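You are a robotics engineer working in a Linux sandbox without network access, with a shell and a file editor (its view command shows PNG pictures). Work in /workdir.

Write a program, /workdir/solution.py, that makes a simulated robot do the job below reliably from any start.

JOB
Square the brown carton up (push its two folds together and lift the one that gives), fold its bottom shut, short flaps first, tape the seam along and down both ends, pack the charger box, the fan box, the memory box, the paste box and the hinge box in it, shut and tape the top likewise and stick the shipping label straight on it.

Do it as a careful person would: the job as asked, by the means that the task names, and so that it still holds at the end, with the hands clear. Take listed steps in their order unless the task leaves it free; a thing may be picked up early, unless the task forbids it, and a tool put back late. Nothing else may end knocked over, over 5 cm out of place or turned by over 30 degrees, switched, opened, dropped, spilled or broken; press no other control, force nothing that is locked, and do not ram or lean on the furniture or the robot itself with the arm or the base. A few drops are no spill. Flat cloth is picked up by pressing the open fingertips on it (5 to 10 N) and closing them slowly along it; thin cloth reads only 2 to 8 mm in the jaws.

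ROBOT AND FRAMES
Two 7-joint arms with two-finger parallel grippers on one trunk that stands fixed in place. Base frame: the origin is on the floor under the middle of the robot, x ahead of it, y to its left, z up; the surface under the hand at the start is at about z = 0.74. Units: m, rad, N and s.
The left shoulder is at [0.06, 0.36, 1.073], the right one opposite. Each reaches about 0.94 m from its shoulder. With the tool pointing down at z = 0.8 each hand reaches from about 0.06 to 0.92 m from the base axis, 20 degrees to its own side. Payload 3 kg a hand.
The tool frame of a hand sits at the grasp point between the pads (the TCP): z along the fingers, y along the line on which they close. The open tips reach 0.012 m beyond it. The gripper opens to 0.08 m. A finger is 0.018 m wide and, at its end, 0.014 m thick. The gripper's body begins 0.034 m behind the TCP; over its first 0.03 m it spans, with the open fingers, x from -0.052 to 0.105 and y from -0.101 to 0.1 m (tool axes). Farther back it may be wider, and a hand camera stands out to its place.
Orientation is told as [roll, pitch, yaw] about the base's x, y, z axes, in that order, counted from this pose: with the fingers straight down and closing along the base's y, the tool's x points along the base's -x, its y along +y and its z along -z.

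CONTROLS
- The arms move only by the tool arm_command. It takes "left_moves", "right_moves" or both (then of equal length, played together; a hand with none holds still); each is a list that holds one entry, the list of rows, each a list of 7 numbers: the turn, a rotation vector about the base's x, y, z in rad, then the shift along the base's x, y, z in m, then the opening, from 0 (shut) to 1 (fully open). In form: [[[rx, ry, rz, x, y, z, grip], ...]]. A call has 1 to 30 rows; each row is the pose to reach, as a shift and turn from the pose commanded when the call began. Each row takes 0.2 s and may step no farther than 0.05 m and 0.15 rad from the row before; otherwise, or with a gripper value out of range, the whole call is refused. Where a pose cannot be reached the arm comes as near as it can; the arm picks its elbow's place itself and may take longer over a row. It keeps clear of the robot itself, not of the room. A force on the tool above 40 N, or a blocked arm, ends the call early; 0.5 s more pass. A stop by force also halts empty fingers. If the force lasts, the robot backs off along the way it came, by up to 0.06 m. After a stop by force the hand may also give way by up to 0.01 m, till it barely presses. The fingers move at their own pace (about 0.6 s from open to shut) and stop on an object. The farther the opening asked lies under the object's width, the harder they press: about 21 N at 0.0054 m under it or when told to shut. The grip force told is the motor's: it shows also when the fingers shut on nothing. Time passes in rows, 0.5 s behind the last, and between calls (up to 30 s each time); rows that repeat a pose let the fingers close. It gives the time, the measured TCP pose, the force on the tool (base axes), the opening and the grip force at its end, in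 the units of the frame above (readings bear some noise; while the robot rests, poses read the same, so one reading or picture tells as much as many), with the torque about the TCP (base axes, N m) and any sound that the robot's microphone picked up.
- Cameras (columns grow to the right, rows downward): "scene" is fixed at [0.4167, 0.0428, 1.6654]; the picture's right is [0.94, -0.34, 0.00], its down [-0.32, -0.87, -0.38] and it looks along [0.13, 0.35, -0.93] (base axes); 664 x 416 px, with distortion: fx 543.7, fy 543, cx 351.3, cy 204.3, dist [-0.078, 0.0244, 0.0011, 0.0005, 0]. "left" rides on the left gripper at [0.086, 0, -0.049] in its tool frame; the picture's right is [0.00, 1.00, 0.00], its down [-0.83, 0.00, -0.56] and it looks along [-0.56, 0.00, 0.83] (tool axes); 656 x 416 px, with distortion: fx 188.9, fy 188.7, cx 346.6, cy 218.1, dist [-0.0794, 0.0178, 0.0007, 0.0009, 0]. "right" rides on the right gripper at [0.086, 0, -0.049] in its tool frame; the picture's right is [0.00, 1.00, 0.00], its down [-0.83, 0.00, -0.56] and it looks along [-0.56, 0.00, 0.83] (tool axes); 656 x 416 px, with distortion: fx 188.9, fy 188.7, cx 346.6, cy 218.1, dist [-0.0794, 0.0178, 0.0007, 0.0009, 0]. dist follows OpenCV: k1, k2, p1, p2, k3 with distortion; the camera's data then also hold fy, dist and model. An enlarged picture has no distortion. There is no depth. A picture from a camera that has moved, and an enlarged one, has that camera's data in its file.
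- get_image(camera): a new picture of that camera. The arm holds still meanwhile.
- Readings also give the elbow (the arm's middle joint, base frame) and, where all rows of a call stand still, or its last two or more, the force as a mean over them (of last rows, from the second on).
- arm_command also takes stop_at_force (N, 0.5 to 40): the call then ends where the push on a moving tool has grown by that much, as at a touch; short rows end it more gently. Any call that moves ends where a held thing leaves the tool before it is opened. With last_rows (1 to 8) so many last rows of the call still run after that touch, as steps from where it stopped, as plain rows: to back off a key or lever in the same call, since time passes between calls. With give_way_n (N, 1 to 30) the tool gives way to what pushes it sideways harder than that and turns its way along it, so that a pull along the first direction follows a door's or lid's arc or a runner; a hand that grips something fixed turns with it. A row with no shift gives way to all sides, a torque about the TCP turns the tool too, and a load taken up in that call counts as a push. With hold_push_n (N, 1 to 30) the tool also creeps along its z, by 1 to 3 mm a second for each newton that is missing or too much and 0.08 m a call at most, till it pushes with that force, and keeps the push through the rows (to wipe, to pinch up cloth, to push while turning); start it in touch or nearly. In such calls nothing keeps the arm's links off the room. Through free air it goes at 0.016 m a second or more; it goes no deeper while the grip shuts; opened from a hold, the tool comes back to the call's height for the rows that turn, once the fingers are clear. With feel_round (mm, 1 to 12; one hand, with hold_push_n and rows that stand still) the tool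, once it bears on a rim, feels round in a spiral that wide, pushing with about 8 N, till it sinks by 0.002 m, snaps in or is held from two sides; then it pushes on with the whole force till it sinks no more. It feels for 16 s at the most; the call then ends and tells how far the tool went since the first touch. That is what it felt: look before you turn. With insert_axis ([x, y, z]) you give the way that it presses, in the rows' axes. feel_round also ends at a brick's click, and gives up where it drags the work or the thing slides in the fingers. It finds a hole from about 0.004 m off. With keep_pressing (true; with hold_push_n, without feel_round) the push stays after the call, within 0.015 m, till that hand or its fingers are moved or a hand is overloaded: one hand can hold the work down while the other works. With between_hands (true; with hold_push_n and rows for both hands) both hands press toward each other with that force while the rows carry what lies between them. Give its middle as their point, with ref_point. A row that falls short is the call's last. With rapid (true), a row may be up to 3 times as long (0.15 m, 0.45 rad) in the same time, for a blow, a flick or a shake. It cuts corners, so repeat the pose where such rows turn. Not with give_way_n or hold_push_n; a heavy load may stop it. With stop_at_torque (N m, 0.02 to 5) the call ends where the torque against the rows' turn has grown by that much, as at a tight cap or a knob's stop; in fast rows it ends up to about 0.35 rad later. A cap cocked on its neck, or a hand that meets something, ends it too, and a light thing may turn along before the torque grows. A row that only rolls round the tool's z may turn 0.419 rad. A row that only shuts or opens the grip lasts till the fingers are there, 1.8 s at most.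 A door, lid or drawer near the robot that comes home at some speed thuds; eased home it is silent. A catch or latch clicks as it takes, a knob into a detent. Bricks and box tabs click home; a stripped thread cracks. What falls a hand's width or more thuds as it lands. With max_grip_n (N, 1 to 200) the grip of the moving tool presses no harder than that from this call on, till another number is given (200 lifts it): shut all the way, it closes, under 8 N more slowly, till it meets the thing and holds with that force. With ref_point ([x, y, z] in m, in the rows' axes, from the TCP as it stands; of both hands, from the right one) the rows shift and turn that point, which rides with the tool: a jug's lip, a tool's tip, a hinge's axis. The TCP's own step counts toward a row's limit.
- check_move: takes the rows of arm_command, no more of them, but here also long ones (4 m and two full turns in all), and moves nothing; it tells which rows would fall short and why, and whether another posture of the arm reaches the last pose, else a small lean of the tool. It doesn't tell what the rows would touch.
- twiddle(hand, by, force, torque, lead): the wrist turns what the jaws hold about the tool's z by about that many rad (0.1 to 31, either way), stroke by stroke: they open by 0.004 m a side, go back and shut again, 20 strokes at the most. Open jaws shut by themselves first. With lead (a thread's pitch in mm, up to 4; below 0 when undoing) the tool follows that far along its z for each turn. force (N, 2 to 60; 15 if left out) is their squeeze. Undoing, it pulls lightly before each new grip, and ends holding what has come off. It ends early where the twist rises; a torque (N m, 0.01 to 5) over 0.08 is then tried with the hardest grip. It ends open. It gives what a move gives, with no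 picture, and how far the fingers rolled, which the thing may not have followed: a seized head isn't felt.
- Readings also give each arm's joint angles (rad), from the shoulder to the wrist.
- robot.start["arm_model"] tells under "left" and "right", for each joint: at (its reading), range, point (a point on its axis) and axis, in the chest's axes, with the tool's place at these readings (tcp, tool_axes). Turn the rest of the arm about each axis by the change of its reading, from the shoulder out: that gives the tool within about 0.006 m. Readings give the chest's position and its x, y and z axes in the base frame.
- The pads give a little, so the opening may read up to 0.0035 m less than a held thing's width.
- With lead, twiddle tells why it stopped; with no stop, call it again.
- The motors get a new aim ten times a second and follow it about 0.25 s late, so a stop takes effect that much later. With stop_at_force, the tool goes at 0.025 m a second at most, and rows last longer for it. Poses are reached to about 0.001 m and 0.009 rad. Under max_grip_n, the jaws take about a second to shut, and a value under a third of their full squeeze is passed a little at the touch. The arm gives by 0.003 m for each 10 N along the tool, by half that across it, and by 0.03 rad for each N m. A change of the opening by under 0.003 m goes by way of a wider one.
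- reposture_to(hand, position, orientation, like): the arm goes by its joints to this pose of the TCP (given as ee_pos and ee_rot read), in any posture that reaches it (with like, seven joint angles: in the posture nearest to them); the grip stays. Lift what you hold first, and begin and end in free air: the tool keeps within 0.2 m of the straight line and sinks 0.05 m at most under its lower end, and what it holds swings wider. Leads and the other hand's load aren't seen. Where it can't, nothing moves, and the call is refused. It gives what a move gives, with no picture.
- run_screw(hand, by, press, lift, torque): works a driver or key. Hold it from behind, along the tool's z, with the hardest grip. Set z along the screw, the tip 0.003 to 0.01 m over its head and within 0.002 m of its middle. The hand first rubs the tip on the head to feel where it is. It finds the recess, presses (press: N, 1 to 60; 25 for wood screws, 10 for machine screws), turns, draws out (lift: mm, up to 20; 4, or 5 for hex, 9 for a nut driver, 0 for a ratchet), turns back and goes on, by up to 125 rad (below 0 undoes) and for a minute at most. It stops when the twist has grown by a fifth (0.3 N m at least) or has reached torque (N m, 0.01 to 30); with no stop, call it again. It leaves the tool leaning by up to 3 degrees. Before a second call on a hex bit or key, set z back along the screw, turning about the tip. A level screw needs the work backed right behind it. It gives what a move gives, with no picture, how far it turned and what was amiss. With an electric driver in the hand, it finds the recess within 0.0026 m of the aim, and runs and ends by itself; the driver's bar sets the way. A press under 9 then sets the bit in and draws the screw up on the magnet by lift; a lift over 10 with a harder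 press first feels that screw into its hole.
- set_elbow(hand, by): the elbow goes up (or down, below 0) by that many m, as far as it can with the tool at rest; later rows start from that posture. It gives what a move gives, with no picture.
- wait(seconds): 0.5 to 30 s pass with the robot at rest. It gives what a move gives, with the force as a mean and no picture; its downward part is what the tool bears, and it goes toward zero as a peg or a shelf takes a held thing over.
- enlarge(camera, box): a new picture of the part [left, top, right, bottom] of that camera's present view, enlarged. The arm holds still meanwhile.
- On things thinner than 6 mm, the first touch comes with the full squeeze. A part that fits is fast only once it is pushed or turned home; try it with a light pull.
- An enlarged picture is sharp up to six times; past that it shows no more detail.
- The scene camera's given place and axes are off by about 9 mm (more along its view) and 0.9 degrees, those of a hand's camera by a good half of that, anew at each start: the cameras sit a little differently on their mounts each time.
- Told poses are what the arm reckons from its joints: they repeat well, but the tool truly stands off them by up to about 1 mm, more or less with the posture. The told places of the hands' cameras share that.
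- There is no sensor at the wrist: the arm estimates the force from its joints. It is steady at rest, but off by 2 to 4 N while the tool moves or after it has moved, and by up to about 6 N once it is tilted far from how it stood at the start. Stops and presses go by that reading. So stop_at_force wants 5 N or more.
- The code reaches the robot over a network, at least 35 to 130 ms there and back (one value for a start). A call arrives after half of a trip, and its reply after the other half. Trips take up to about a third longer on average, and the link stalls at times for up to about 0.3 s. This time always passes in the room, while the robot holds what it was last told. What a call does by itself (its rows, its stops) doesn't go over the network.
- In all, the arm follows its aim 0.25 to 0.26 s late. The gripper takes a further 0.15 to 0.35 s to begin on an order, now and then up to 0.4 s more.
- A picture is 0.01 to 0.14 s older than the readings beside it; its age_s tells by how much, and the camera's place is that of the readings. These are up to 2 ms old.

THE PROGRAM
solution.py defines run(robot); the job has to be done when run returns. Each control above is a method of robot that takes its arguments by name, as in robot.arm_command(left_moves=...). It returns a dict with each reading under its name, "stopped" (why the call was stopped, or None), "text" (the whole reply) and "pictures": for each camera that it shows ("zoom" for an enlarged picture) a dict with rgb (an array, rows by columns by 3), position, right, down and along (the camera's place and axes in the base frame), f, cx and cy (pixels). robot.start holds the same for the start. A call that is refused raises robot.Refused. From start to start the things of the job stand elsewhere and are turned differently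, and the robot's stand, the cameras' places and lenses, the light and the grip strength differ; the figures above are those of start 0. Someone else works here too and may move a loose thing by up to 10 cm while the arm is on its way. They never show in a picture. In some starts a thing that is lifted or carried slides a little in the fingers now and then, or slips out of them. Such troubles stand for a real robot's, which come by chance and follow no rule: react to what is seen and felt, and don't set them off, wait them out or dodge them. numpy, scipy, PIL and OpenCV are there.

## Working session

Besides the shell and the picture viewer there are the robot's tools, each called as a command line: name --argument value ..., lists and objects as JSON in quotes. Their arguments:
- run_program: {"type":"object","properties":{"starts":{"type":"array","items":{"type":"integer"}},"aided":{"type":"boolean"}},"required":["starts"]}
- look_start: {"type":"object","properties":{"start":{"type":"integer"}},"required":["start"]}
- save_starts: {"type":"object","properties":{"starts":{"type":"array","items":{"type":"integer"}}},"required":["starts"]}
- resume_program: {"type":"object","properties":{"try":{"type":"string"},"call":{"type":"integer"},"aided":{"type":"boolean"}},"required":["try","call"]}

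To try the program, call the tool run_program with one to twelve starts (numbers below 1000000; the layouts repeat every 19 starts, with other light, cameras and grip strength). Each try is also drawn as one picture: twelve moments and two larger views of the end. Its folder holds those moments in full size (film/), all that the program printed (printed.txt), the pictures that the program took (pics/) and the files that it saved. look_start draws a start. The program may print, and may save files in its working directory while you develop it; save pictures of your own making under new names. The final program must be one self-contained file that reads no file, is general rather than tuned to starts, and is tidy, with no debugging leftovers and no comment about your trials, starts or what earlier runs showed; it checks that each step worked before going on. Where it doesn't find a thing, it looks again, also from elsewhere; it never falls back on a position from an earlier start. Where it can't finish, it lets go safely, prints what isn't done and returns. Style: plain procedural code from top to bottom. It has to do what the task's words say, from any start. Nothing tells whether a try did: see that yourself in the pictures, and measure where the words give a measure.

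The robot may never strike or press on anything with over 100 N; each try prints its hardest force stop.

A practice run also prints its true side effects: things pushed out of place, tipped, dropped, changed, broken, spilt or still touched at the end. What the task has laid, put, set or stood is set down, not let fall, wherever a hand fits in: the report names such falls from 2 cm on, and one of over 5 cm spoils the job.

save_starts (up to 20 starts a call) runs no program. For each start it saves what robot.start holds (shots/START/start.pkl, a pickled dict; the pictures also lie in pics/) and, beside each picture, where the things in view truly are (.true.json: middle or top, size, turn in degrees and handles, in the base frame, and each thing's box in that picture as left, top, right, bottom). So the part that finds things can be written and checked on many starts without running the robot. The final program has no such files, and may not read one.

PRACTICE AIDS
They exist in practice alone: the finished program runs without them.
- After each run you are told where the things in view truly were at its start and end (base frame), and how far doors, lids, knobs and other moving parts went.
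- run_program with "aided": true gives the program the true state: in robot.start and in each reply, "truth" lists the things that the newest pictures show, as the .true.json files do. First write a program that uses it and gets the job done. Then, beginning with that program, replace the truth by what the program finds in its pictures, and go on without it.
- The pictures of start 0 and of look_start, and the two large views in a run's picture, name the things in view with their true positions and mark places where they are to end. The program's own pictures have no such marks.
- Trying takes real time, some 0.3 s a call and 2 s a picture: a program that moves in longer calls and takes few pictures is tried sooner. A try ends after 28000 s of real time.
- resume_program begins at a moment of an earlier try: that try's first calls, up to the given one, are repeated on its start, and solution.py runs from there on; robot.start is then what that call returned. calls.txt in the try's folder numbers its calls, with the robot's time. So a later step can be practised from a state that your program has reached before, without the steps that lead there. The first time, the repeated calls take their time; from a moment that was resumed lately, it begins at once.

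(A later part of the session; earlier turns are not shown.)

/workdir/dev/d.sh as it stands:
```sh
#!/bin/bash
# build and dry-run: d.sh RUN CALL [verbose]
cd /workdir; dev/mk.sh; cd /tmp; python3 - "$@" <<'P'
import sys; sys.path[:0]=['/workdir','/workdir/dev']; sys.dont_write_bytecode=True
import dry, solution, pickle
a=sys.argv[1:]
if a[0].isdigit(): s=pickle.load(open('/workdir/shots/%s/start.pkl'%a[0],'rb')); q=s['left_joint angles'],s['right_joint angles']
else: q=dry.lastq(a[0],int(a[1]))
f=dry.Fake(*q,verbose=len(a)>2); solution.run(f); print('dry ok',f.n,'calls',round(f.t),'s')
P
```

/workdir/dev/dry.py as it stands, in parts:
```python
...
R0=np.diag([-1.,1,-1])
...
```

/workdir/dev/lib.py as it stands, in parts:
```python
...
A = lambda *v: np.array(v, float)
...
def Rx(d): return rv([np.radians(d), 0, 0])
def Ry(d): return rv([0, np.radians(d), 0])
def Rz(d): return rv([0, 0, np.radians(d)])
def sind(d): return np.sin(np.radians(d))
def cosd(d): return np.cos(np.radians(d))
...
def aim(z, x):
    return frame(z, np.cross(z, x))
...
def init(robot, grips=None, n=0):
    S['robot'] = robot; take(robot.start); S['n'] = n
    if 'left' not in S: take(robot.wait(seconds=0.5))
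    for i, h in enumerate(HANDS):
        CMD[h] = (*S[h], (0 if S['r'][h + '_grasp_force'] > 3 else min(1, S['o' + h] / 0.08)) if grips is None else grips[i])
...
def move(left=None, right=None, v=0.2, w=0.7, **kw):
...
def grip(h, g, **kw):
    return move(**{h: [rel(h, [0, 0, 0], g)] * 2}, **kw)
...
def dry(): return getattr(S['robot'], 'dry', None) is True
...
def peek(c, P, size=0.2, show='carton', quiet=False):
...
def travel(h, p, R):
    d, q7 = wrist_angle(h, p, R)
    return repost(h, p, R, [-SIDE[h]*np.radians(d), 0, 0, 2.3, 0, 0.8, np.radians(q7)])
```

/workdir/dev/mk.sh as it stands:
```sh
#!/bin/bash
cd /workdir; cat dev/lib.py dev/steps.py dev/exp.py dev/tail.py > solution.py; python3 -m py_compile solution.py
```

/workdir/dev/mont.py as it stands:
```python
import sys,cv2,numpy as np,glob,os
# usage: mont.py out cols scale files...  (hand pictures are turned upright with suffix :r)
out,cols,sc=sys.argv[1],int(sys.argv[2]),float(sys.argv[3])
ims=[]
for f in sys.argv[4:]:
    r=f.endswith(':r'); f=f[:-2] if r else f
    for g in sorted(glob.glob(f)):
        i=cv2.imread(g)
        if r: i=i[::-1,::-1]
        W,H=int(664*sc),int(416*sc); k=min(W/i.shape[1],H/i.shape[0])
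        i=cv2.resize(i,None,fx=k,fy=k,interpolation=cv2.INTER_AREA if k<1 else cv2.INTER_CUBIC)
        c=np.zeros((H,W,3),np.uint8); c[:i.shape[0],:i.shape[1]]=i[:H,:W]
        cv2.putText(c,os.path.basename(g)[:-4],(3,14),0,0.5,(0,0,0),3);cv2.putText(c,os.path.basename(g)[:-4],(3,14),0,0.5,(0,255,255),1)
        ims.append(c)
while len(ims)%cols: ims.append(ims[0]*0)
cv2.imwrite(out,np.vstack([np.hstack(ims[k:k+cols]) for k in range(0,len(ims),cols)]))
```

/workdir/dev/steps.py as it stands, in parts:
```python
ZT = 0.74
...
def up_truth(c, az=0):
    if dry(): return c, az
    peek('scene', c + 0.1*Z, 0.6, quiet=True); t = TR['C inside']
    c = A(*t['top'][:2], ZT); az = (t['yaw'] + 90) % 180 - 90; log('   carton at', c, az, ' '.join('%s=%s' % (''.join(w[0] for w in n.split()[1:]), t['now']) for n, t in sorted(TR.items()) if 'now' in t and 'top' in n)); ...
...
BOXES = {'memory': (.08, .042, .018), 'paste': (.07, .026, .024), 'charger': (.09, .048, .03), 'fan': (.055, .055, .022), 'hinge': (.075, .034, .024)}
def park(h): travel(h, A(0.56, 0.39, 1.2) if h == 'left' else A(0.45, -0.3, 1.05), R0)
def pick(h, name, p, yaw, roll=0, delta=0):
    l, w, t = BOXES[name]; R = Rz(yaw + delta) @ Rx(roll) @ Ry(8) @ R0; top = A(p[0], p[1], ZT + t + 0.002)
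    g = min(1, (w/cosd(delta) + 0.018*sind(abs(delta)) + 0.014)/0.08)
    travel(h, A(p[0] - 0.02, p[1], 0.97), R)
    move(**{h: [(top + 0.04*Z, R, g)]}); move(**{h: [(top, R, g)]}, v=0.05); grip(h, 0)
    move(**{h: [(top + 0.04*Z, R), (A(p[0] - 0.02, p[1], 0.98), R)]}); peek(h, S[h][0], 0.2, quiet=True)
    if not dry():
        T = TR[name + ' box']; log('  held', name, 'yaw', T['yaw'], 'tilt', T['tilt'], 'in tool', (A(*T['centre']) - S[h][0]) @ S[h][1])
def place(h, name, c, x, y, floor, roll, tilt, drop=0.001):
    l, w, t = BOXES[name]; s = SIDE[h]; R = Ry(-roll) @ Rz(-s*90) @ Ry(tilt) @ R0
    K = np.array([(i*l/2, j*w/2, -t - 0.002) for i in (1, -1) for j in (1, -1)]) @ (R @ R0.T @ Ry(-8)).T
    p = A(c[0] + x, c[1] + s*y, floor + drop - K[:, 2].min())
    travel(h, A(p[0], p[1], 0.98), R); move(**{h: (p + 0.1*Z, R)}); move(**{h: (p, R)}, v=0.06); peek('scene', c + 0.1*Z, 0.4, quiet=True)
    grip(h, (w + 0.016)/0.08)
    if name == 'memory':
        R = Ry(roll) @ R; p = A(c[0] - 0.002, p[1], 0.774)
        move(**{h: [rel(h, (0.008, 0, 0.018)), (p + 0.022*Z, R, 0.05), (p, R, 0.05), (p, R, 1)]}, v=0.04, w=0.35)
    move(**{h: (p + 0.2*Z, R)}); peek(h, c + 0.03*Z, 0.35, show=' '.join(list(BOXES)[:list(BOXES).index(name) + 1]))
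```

```bash
cd /workdir && grep -E "held|box|peek| C " runs/025*/log.txt | cut -c1-90; python3 dev/mont.py v/a.png 4 0.58 $(ls runs/025*/pics/*zoom.png | tail -16 | awk 'NR%3!=1')
```

```text
  held memory yaw -83.0 tilt 0 in tool [-0.0021  0.0002  0.0102]
  peek#145 btf=-40.4 bw=92.6 fbf=90.2 ftf=-40.8 ltf=0.0 lw=87.4 rtf=-0.4 rw=87.4
      C [0.425, 0.176, 0.787] yaw 0.0 tilt 90 [0.742, 0.833] 
      C inside [0.425, 0.099, 0.748] yaw 0.0 tilt None  
      memory box [0.361, 0.097, 0.756] yaw -71.0 tilt 0 [0.747, 0.765] [0.08, 0.042, 0.018
  held paste yaw -39.0 tilt 1 in tool [-0.0033 -0.0009  0.0129]
  peek#158 btf=-40.2 bw=92.6 ftf=-40.7 lbf=89.9 ltf=0.0 lw=87.4 rtf=-1.5 rw=87.4
      C [0.431, 0.175, 0.787] yaw 1.0 tilt 90 [0.742, 0.833] 
      C inside [0.433, 0.098, 0.748] yaw 1.0 tilt None  
      memory box [0.367, 0.095, 0.756] yaw -72.0 tilt 0 [0.747, 0.765] [0.08, 0.042, 0.018
      paste box [0.425, 0.103, 0.757] yaw -93.0 tilt 90 [0.744, 0.77] [0.07, 0.026, 0.024]
  held charger yaw -72.0 tilt 0 in tool [-0.0012  0.0002  0.0167]
  peek#171 btf=-40.2 bw=92.6 fbf=90.1 ftf=-40.7 ltf=0.0 lw=87.4 rtf=-1.5 rw=87.4
      C [0.431, 0.175, 0.787] yaw 1.0 tilt 90 [0.742, 0.833] 
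      charger box [0.462, 0.107, 0.77] yaw -92.0 tilt 82 [0.743, 0.797] [0.09, 0.048, 0.03
      C inside [0.433, 0.098, 0.748] yaw 1.0 tilt None  
      memory box [0.367, 0.095, 0.756] yaw -72.0 tilt 0 [0.747, 0.765] [0.08, 0.042, 0.018
      paste box [0.424, 0.102, 0.757] yaw -93.0 tilt 90 [0.744, 0.77] [0.07, 0.026, 0.024]
  held fan yaw -98.0 tilt 0 in tool [-0.0029 -0.0005  0.0122]
  peek#184 bbf=90.0 btf=-40.2 bw=92.6 ftf=-40.7 ltf=0.0 lw=87.4 rtf=-1.5 rw=87.4
      C [0.431, 0.175, 0.787] yaw 1.0 tilt 90 [0.742, 0.833] 
      charger box [0.462, 0.106, 0.77] yaw -91.0 tilt 82 [0.743, 0.796] [0.09, 0.048, 0.03
      C inside [0.433, 0.098, 0.748] yaw 1.0 tilt None  
      fan box [0.434, 0.091, 0.798] yaw 179.0 tilt 49 [0.769, 0.826] [0.055, 0.055, 0.022]
      memory box [0.367, 0.095, 0.756] yaw -72.0 tilt 0 [0.747, 0.765] [0.08, 0.042, 0.018
      paste box [0.424, 0.101, 0.757] yaw -93.0 tilt 90 [0.743, 0.77] [0.07, 0.026, 0.024]
  held hinge yaw 29.0 tilt 0 in tool [-0.0021  0.0005  0.0141]
  peek#199 bbf=90.0 btf=-40.2 bw=92.6 ftf=-40.7 ltf=0.0 lw=87.4 rtf=-1.5 rw=87.4
      C [0.431, 0.175, 0.787] yaw 1.0 tilt 90 [0.742, 0.833] 
      charger box [0.462, 0.106, 0.77] yaw -92.0 tilt 82 [0.743, 0.796] [0.09, 0.048, 0.03
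      C inside [0.433, 0.098, 0.748] yaw 1.0 tilt None  
      fan box [0.408, 0.095, 0.78] yaw -164.0 tilt 0 [0.769, 0.791] [0.055, 0.055, 0.022]
      memory box [0.358, 0.094, 0.756] yaw -74.0 tilt 0 [0.747, 0.765] [0.08, 0.042, 0.018
      paste box [0.423, 0.101, 0.756] yaw -92.0 tilt 90 [0.743, 0.769] [0.07, 0.026, 0.024
      hinge box [0.448, 0.1, 0.805] yaw 98.0 tilt 5 [0.791, 0.819] [0.075, 0.034, 0.024]
```

View /workdir/v/a.png

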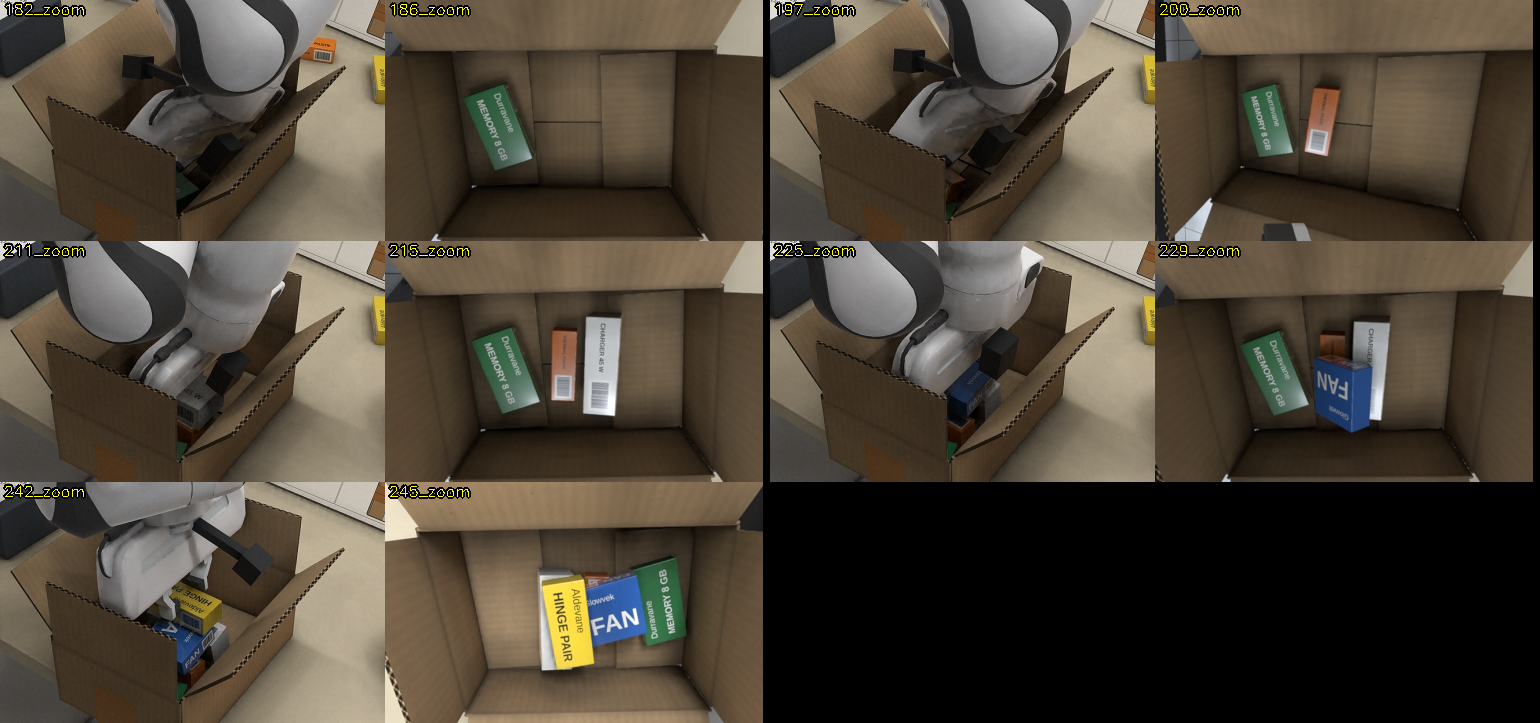

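```bash
cd /workdir
python3 - <<'E'
s=open('dev/steps.py').read()
a=s.index("def place(")
s=s[:a]+'''def place(h, name, c, u, x, floor, roll, tilt, drop=0.001):
    l, w, t = BOXES[name]; R = Rx(roll) @ Ry(tilt) @ R0
    K = np.array([(i*l/2, j*w/2, -t - 0.002) for i in (1, -1) for j in (1, -1)]) @ (R @ R0.T @ Ry(-8)).T
    p = A(c[0] - x, c[1] + u, floor + drop - K[:, 2].min())
    travel(h, A(p[0], p[1], 0.98), R); move(**{h: (p + 0.07*Z, R)}); move(**{h: (p, R)}, v=0.04); peek('scene', c + 0.1*Z, 0.4, quiet=True)
    grip(h, (w + 0.016)/0.08); move(**{h: (p + 0.2*Z, R)}); peek(h, c + 0.03*Z, 0.35, show=' '.join(list(BOXES)[:list(BOXES).index(name) + 1]))
def astride(*K, **kw):
    def P(s, c, az, a, t, g, r=0.062, dz=0):
        R = Rz(az) @ aim(-A(s*sind(t), 0, cosd(t)), s*Y)
        return (c + Rz(az) @ A(s*(0.112 + r*sind(a)), 0, 0.0875 + dz + r*cosd(a)), R, g)
    return move(left=[P(1, *k) for k in K], right=[P(-1, *k) for k in K], **kw)
def turn(c, az, c2, az2):
    astride(*[(c, az, 25, 25, 0)]*3)
    astride((c, az, 25, 25, 0, 0.062, 0.003), *[(c + (c2 - c)*k, az + (az2 - az)*k, 25, 25, 0, 0.062, 0.003) for k in 0.5 - 0.5*np.cos(np.linspace(0, np.pi, 28))], (c2, az2, 25, 25, 0))
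'''
open('dev/steps.py','w').write(s)
E
cat > dev/exp.py <<'E'
def run(robot):
    init(robot, (.4, .4), 128)
    c = A(0.439, 0.099, ZT); c2 = A(0.44, 0.12, ZT)
    travel('right', c + A(-0.15, 0, 0.25), aim(A(sind(25), 0, -cosd(25)), -Y)); travel('left', c + A(0.15, 0, 0.25), aim(-A(sind(25), 0, cosd(25)), Y))
    astride((c, 0, 10, 25, .6, .062, .05), (c, 0, 10, 25, .6), (c, 0, 25, 25, .3))
    turn(c, 0, c2, 90); up_truth(c2)
    astride((c2, 90, 25, 25, .4), *[(c2, 90, a, 30, .4, r) for a, r in ((45, .064), (60, .07), (75, .077), (90, .082))]); up_truth(c2)
    astride((c2, 90, 70, 30, .4, .075), (c2, 90, 46, 30, .4, .07), (c2, 90, 42, 30, .4, .11), (c2, 90, 42, 10, .4, .11, .08)); c, az = up_truth(c2)
    if dry(): robot.boxes = {'far': (c + A(.12, -.11, 0.14), c + A(.127, .11, .15)), 'near': (c + A(-.127, -.11, 0.14), c + A(-.12, .11, .15)), 'lflap': (c + A(-.075, .16, .135), c + A(.075, .167, .143)), 'rflap': (c + A(-.075, -.167, .135), c + A(.075, -.16, .143))}
    park('right')
    pick('left', 'memory', (0.667, 0.14), -83, delta=20); place('left', 'memory', c, 0.048, 0.005, 0.747, 24, 20)
    pick('left', 'paste', (0.739, 0.104), -70, delta=45); place('left', 'paste', c, -0.032, 0.005, 0.746, -24, 20)
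    pick('left', 'charger', (0.714, 0.407), -72); place('left', 'charger', c, 0.005, 0.005, 0.7435, 0, 20, drop=0.003)
    pick('left', 'fan', (0.739, 0.224), -8); place('left', 'fan', c, 0.004, 0, 0.7735, 0, 8)
    park('left')
    pick('right', 'hinge', (0.735, -0.013), 29); place('right', 'hinge', c, 0.003, 0, 0.7955, 0, 8)
    park('right'); up_truth(c)
E
dev/d.sh 022_start13 128 v | head -8;  dev/d.sh 022_start13 128
```

```text
#1 run:287 repost  [-0.  -0.2 -0.   2.   0.   1.4 -0.1] [ 1.2 -0.  -0.   2.4 -0.6  0.7  0.1]
#2 run:287 repost arms 0.072 elbow/flange [ 0.4  0.4  0.   1.6  0.2  1.5 -1.2] [ 1.2 -0.  -0.   2.4 -0.6  0.7  0.1]
#3 astride:280   [ 0.4  0.6  0.   1.7  0.2  1.3 -1.2] [ 1.2  0.2 -0.1  2.4 -0.9  0.5  0.3]
#4 astride:280   [ 0.4  0.6  0.   1.7  0.2  1.3 -1.2] [ 1.2  0.2 -0.1  2.4 -0.9  0.5  0.3]
#5 astride:280   [ 0.3 -0.1 -0.1  2.7  0.9  0.6 -0.6] [-0.7  0.7  1.2  2.5 -0.9  0.3 -1.9]
#6 astride:280  l feeder -0.000 hand [ 0.2  0.1 -0.2  2.7  1.1  0.6 -1. ] [-0.7  0.8  1.   2.5 -1.1  0.2 -2. ]
#7 astride:280   [ 0.1 -0.4 -0.   2.7  0.2  0.8 -0.1] [-1.1  0.7  1.8  2.4 -0.7  0.9 -2. ]
#8 park:261 repost  [ 0.1 -0.4 -0.   2.7  0.2  0.8 -0.1] [ 0.2 -0.4 -0.   2.6 -0.   1.   0.2]
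#2 run:287 repost arms 0.072 elbow/flange
#6 astride:280  l feeder -0.000 hand
#10 pick:266  l far 0.006 hand
#11 pick:266  l far 0.012 hand
#13 pick:267  l far 0.006 hand
#31 pick:266  l feeder -0.011 hand
#32 pick:266  l feeder -0.011 hand
dry ok 60 calls 123 s
```

```bash
cd /workdir && ls && ls dev && wc -l dev/*.py
```

```text
__pycache__
dev
pics
runs
shots
solution.py
start0
v
d.sh
dry.py
exp.py
exp_pack.py
exp_survey.py
exp_tape019.py
fitik.py
geo.py
kin.py
last.sh
lib.py
lib0.py
mk.sh
mont.py
steps.py
tail.py
   60 dev/dry.py
   17 dev/exp.py
   12 dev/exp_pack.py
   11 dev/exp_survey.py
   19 dev/exp_tape019.py
   21 dev/fitik.py
   28 dev/geo.py
   44 dev/kin.py
  135 dev/lib.py
   63 dev/lib0.py
   16 dev/mont.py
  148 dev/steps.py
    5 dev/tail.py
  579 total
```

```bash
cd /workdir && cat dev/lib.py
```

```text
import numpy as np, cv2, pickle, json
from scipy.spatial.transform import Rotation as Rot
np.set_printoptions(precision=4, suppress=True, linewidth=200)
R0 = np.diag([-1., 1., -1.])
A = lambda *v: np.array(v, float)
X, Y, Z = np.eye(3)
def rv(v): return Rot.from_rotvec(np.asarray(v, float)).as_matrix()
def Rx(d): return rv([np.radians(d), 0, 0])
def Ry(d): return rv([0, np.radians(d), 0])
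def Rz(d): return rv([0, 0, np.radians(d)])
def sind(d): return np.sin(np.radians(d))
def cosd(d): return np.cos(np.radians(d))
def unit(v):
    v = np.asarray(v, float); return v / np.linalg.norm(v)
def frame(z, y):
    z = unit(z); y = np.asarray(y, float); y = unit(y - z * (y @ z))
    return np.column_stack([np.cross(y, z), y, z])
def aim(z, x):
    return frame(z, np.cross(z, x))
S = {}; CMD = {}; HANDS = ('left', 'right')
LOG = open('log.txt', 'w')
def log(*a):
    print(*a, file=LOG, flush=True)
def take(r):
    S['r'] = r; S['n'] = S.get('n', -1) + 1
    for h in HANDS:
        if h + '_ee_pos' in r:
            S[h] = (np.array(r[h + '_ee_pos']), Rot.from_euler('xyz', r[h + '_ee_rot']).as_matrix() @ R0)
            S['q' + h] = np.array(r[h + '_joint angles']); S['F' + h] = np.array(r[h + '_force']); S['o' + h] = r[h + '_opening']
    return r
def init(robot, grips=None, n=0):
    S['robot'] = robot; take(robot.start); S['n'] = n
    if 'left' not in S: take(robot.wait(seconds=0.5))
    for i, h in enumerate(HANDS):
        CMD[h] = (*S[h], (0 if S['r'][h + '_grasp_force'] > 3 else min(1, S['o' + h] / 0.08)) if grips is None else grips[i])
def sync(h): CMD[h] = (*S[h], CMD[h][2])
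def move(left=None, right=None, v=0.2, w=0.7, **kw):
    T = {h: (t if isinstance(t, list) else [t]) for h, t in (('left', left), ('right', right)) if t is not None}
    m = max(len(t) for t in T.values()); last = dict(CMD); rows = {h: [] for h in T}
    for k in range(m):
        D = {}; n = 1
        for h, L in T.items():
            t = L[min(k, len(L) - 1)]; p, R, g = last[h]
            t = (np.array(t[0], float), t[1], t[2] if len(t) > 2 else g)
            d = t[0] - p; o = Rot.from_matrix(t[1] @ R.T).as_rotvec(); D[h] = (p, R, d, o, t[2]); last[h] = t
            n = max(n, int(np.ceil(max(np.linalg.norm(d) / (v * .2), np.linalg.norm(o) / (w * .2)) - 1e-6)))
        for h, (p, R, d, o, g) in D.items():
            rows[h] += [(p + d * i / n, rv(o * i / n) @ R, g) for i in range(1, n + 1)]
    N = len(next(iter(rows.values())))
    for s in range(0, N, 30):
        a = {}
        for h in T:
            p, R, g = CMD[h]
            a[h + '_moves'] = [[[*map(float, Rot.from_matrix(t[1] @ R.T).as_rotvec()), *map(float, t[0] - p), float(t[2])] for t in rows[h][s:s + 30]]]
        r = take(S['robot'].arm_command(**a, **kw))
        for h in T:
            t = rows[h][s:s + 30][-1]; CMD[h] = t
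            e = S[h][0] - t[0]; ea = np.linalg.norm(Rot.from_matrix(t[1] @ S[h][1].T).as_rotvec())
            log('#%d t%.0f' % (S['n'], r['time_s']), h[0], 'p', S[h][0], 'err', np.round(e * 1000, 1), '%.1f' % np.degrees(ea), 'F', r[h + '_force'], 'o', r[h + '_opening'], 'q', np.round(S['q' + h], 2), r['stopped'] or '')
            if r['stopped'] or np.linalg.norm(e) > 0.015 or ea > 0.1 or 'hold_push_n' in kw or 'give_way_n' in kw: sync(h)
        for k in r:
            if not any(x in k for x in ('_ee_', '_force', 'torque', 'opening', 'joint', 'elbow', 'chest', 'truth', 'pictures', 'text', 'time_s', 'stopped', 'stops so', 'mean force', 'hardest press')): log('    ', k, r[k])
        if any('out of reach' in k for k in r) or (r['stopped'] and 'stop_at_force' not in kw): raise RuntimeError('move failed')
        if r['stopped']: break
    return r
def rel(h, d, g=None):
    p, R, g0 = CMD[h]; return (p + np.array(d, float), R, g0 if g is None else g)
def grip(h, g, **kw):
    return move(**{h: [rel(h, [0, 0, 0], g)] * 2}, **kw)
def camlook(pos, at, right):
    al = unit(np.array(at) - np.array(pos)); rt = np.array(right, float); rt = unit(rt - al * (rt @ al)); dn = np.cross(al, rt)
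    C = np.column_stack([rt, dn, al]); Ct = np.column_stack([[0, 1, 0], [-.8276, 0, -.5613], [-.5613, 0, .8276]])
    R = Rot.from_matrix(C @ Ct.T).as_matrix()
    return (np.array(pos) - R @ np.array([0.086, 0, -0.049]), R)
TR = {}
def dry(): return getattr(S['robot'], 'dry', None) is True
def pic(*cams, show='carton'):
    if dry(): S['n'] += len(cams); return
    T = {}
    for c in cams:
        r = S['robot'].get_image(camera=c); S['n'] += 1
        for t in r.get('truth', []): T[t['name'].replace('brown carton', 'C')] = t
    TR.update(T)
    log('  pic#%d' % S['n'], ' '.join('%s=%s' % (''.join(w[0] for w in n.split()[1:]), t['now']) for n, t in sorted(T.items()) if 'now' in t))
    for n, t in T.items():
        if n in ('C', 'C inside') or (show != 'carton' and any(s in n for s in show.split())):
            log('     ', n, t.get('centre', t.get('top')), 'yaw', t.get('yaw'), 'tilt', t.get('tilt'), t.get('foot_top_z', ''))
    return r
def zoom(c, box):
    S['n'] += 1; return S['robot'].enlarge(camera=c, box=box)
def wait(s):
    r = take(S['robot'].wait(seconds=s)); log('#%d wait' % S['n'], 'FL', r['left_force'], r['left_ft_torque'], 'FR', r['right_force'], r['right_ft_torque']); return r
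def repost(h, p, R, like=None):
    kw = {} if like is None else {'like': [float(x) for x in like]}
    r = take(S['robot'].reposture_to(hand=h, position=[float(x) for x in p], orientation=[float(x) for x in Rot.from_matrix(R @ R0.T).as_euler('xyz')], **kw)); sync(h)
    log('#%d repost' % S['n'], h, S[h][0], 'q', np.round(S['q' + h], 2), r['stopped'] or ''); return r
def proj(c, P):
    P = np.asarray(P, float); d = P - c['position']; z = d @ c['along']; x = d @ c['right'] / z; y = d @ c['down'] / z
    if 'dist' in c:
        k1, k2, p1, p2, k3 = c['dist']; r2 = x * x + y * y; s = 1 + k1 * r2 + k2 * r2 * r2
        x, y = x * s + 2 * p1 * x * y + p2 * (r2 + 2 * x * x), y * s + p1 * (r2 + 2 * y * y) + 2 * p2 * x * y
    return np.stack([c['f'] * x + c['cx'], c.get('fy', c['f']) * y + c['cy']], -1)
CAM = {}
def camnow(c):
    if c not in CAM:
        CAM[c] = (S['robot'].get_image(camera=c)['pictures'][c], S.get(c)); S['n'] += 1
    k, pose = CAM[c]
    if c == 'scene': return k
    M = S[c][1] @ pose[1].T
    return dict(k, position=S[c][0] + M @ (k['position'] - pose[0]), **{a: M @ k[a] for a in ('right', 'down', 'along')})
def peek(c, P, size=0.2, show='carton', quiet=False):
    if dry(): return
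    k = camnow(c); u, v = proj(k, P); w = max(40, size / 2 * k['f'] / ((np.array(P) - k['position']) @ k['along'])); h = w * .63
    r = zoom(c, [int(max(0, u - w)), int(max(0, v - h)), int(min(655, u + w)), int(min(415, v + h))])
    T = {t['name'].replace('brown carton', 'C'): t for t in r.get('truth', [])}; TR.update(T)
    if quiet: return r
    log('  peek#%d' % S['n'], ' '.join('%s=%s' % (''.join(w[0] for w in n.split()[1:]), t['now']) for n, t in sorted(T.items()) if 'now' in t))
    for n, t in T.items():
        if n in ('C', 'C inside') or (show != 'carton' and any(s in n for s in show.split())):
            log('     ', n, t.get('centre', t.get('top')), 'yaw', t.get('yaw'), 'tilt', t.get('tilt'), t.get('foot_top_z', ''), t.get('size') if 'gun' not in n and n[0] != 'C' else '')
    return r
gp = A(-0.042,-0.017,0.002)
def gun(roller, lean, az=90):
    xg = -A(0,cosd(lean),sind(lean)); zg = -X; Gm = Rz(az)@np.column_stack([xg, np.cross(zg,xg), zg])
    return (A(*roller) + Gm @ (gp - A(0.1415,-0.0505,0)), Gm @ R0)
def straighten(h):
    q = S['q' + h].copy(); q[0] += q[2]; q[2] = 0
    r = repost(h, *CMD[h][:2], q); log('   elbow', r.get(h + '_elbow'))
SIDE = {'left': 1, 'right': -1}
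def wrist_angle(h, p, R):
    s = SIDE[h]; w = p - 0.2*R[:, 2]; d = np.degrees(np.arctan2(w[1] - s*0.36, w[0] - 0.06)); yaw = np.degrees(np.arctan2(-R[0, 1], R[1, 1]))
    return d, (s*(yaw - d) + 225) % 360 - 225
def travel(h, p, R):
    d, q7 = wrist_angle(h, p, R)
    return repost(h, p, R, [-SIDE[h]*np.radians(d), 0, 0, 2.3, 0, 0.8, np.radians(q7)])
```

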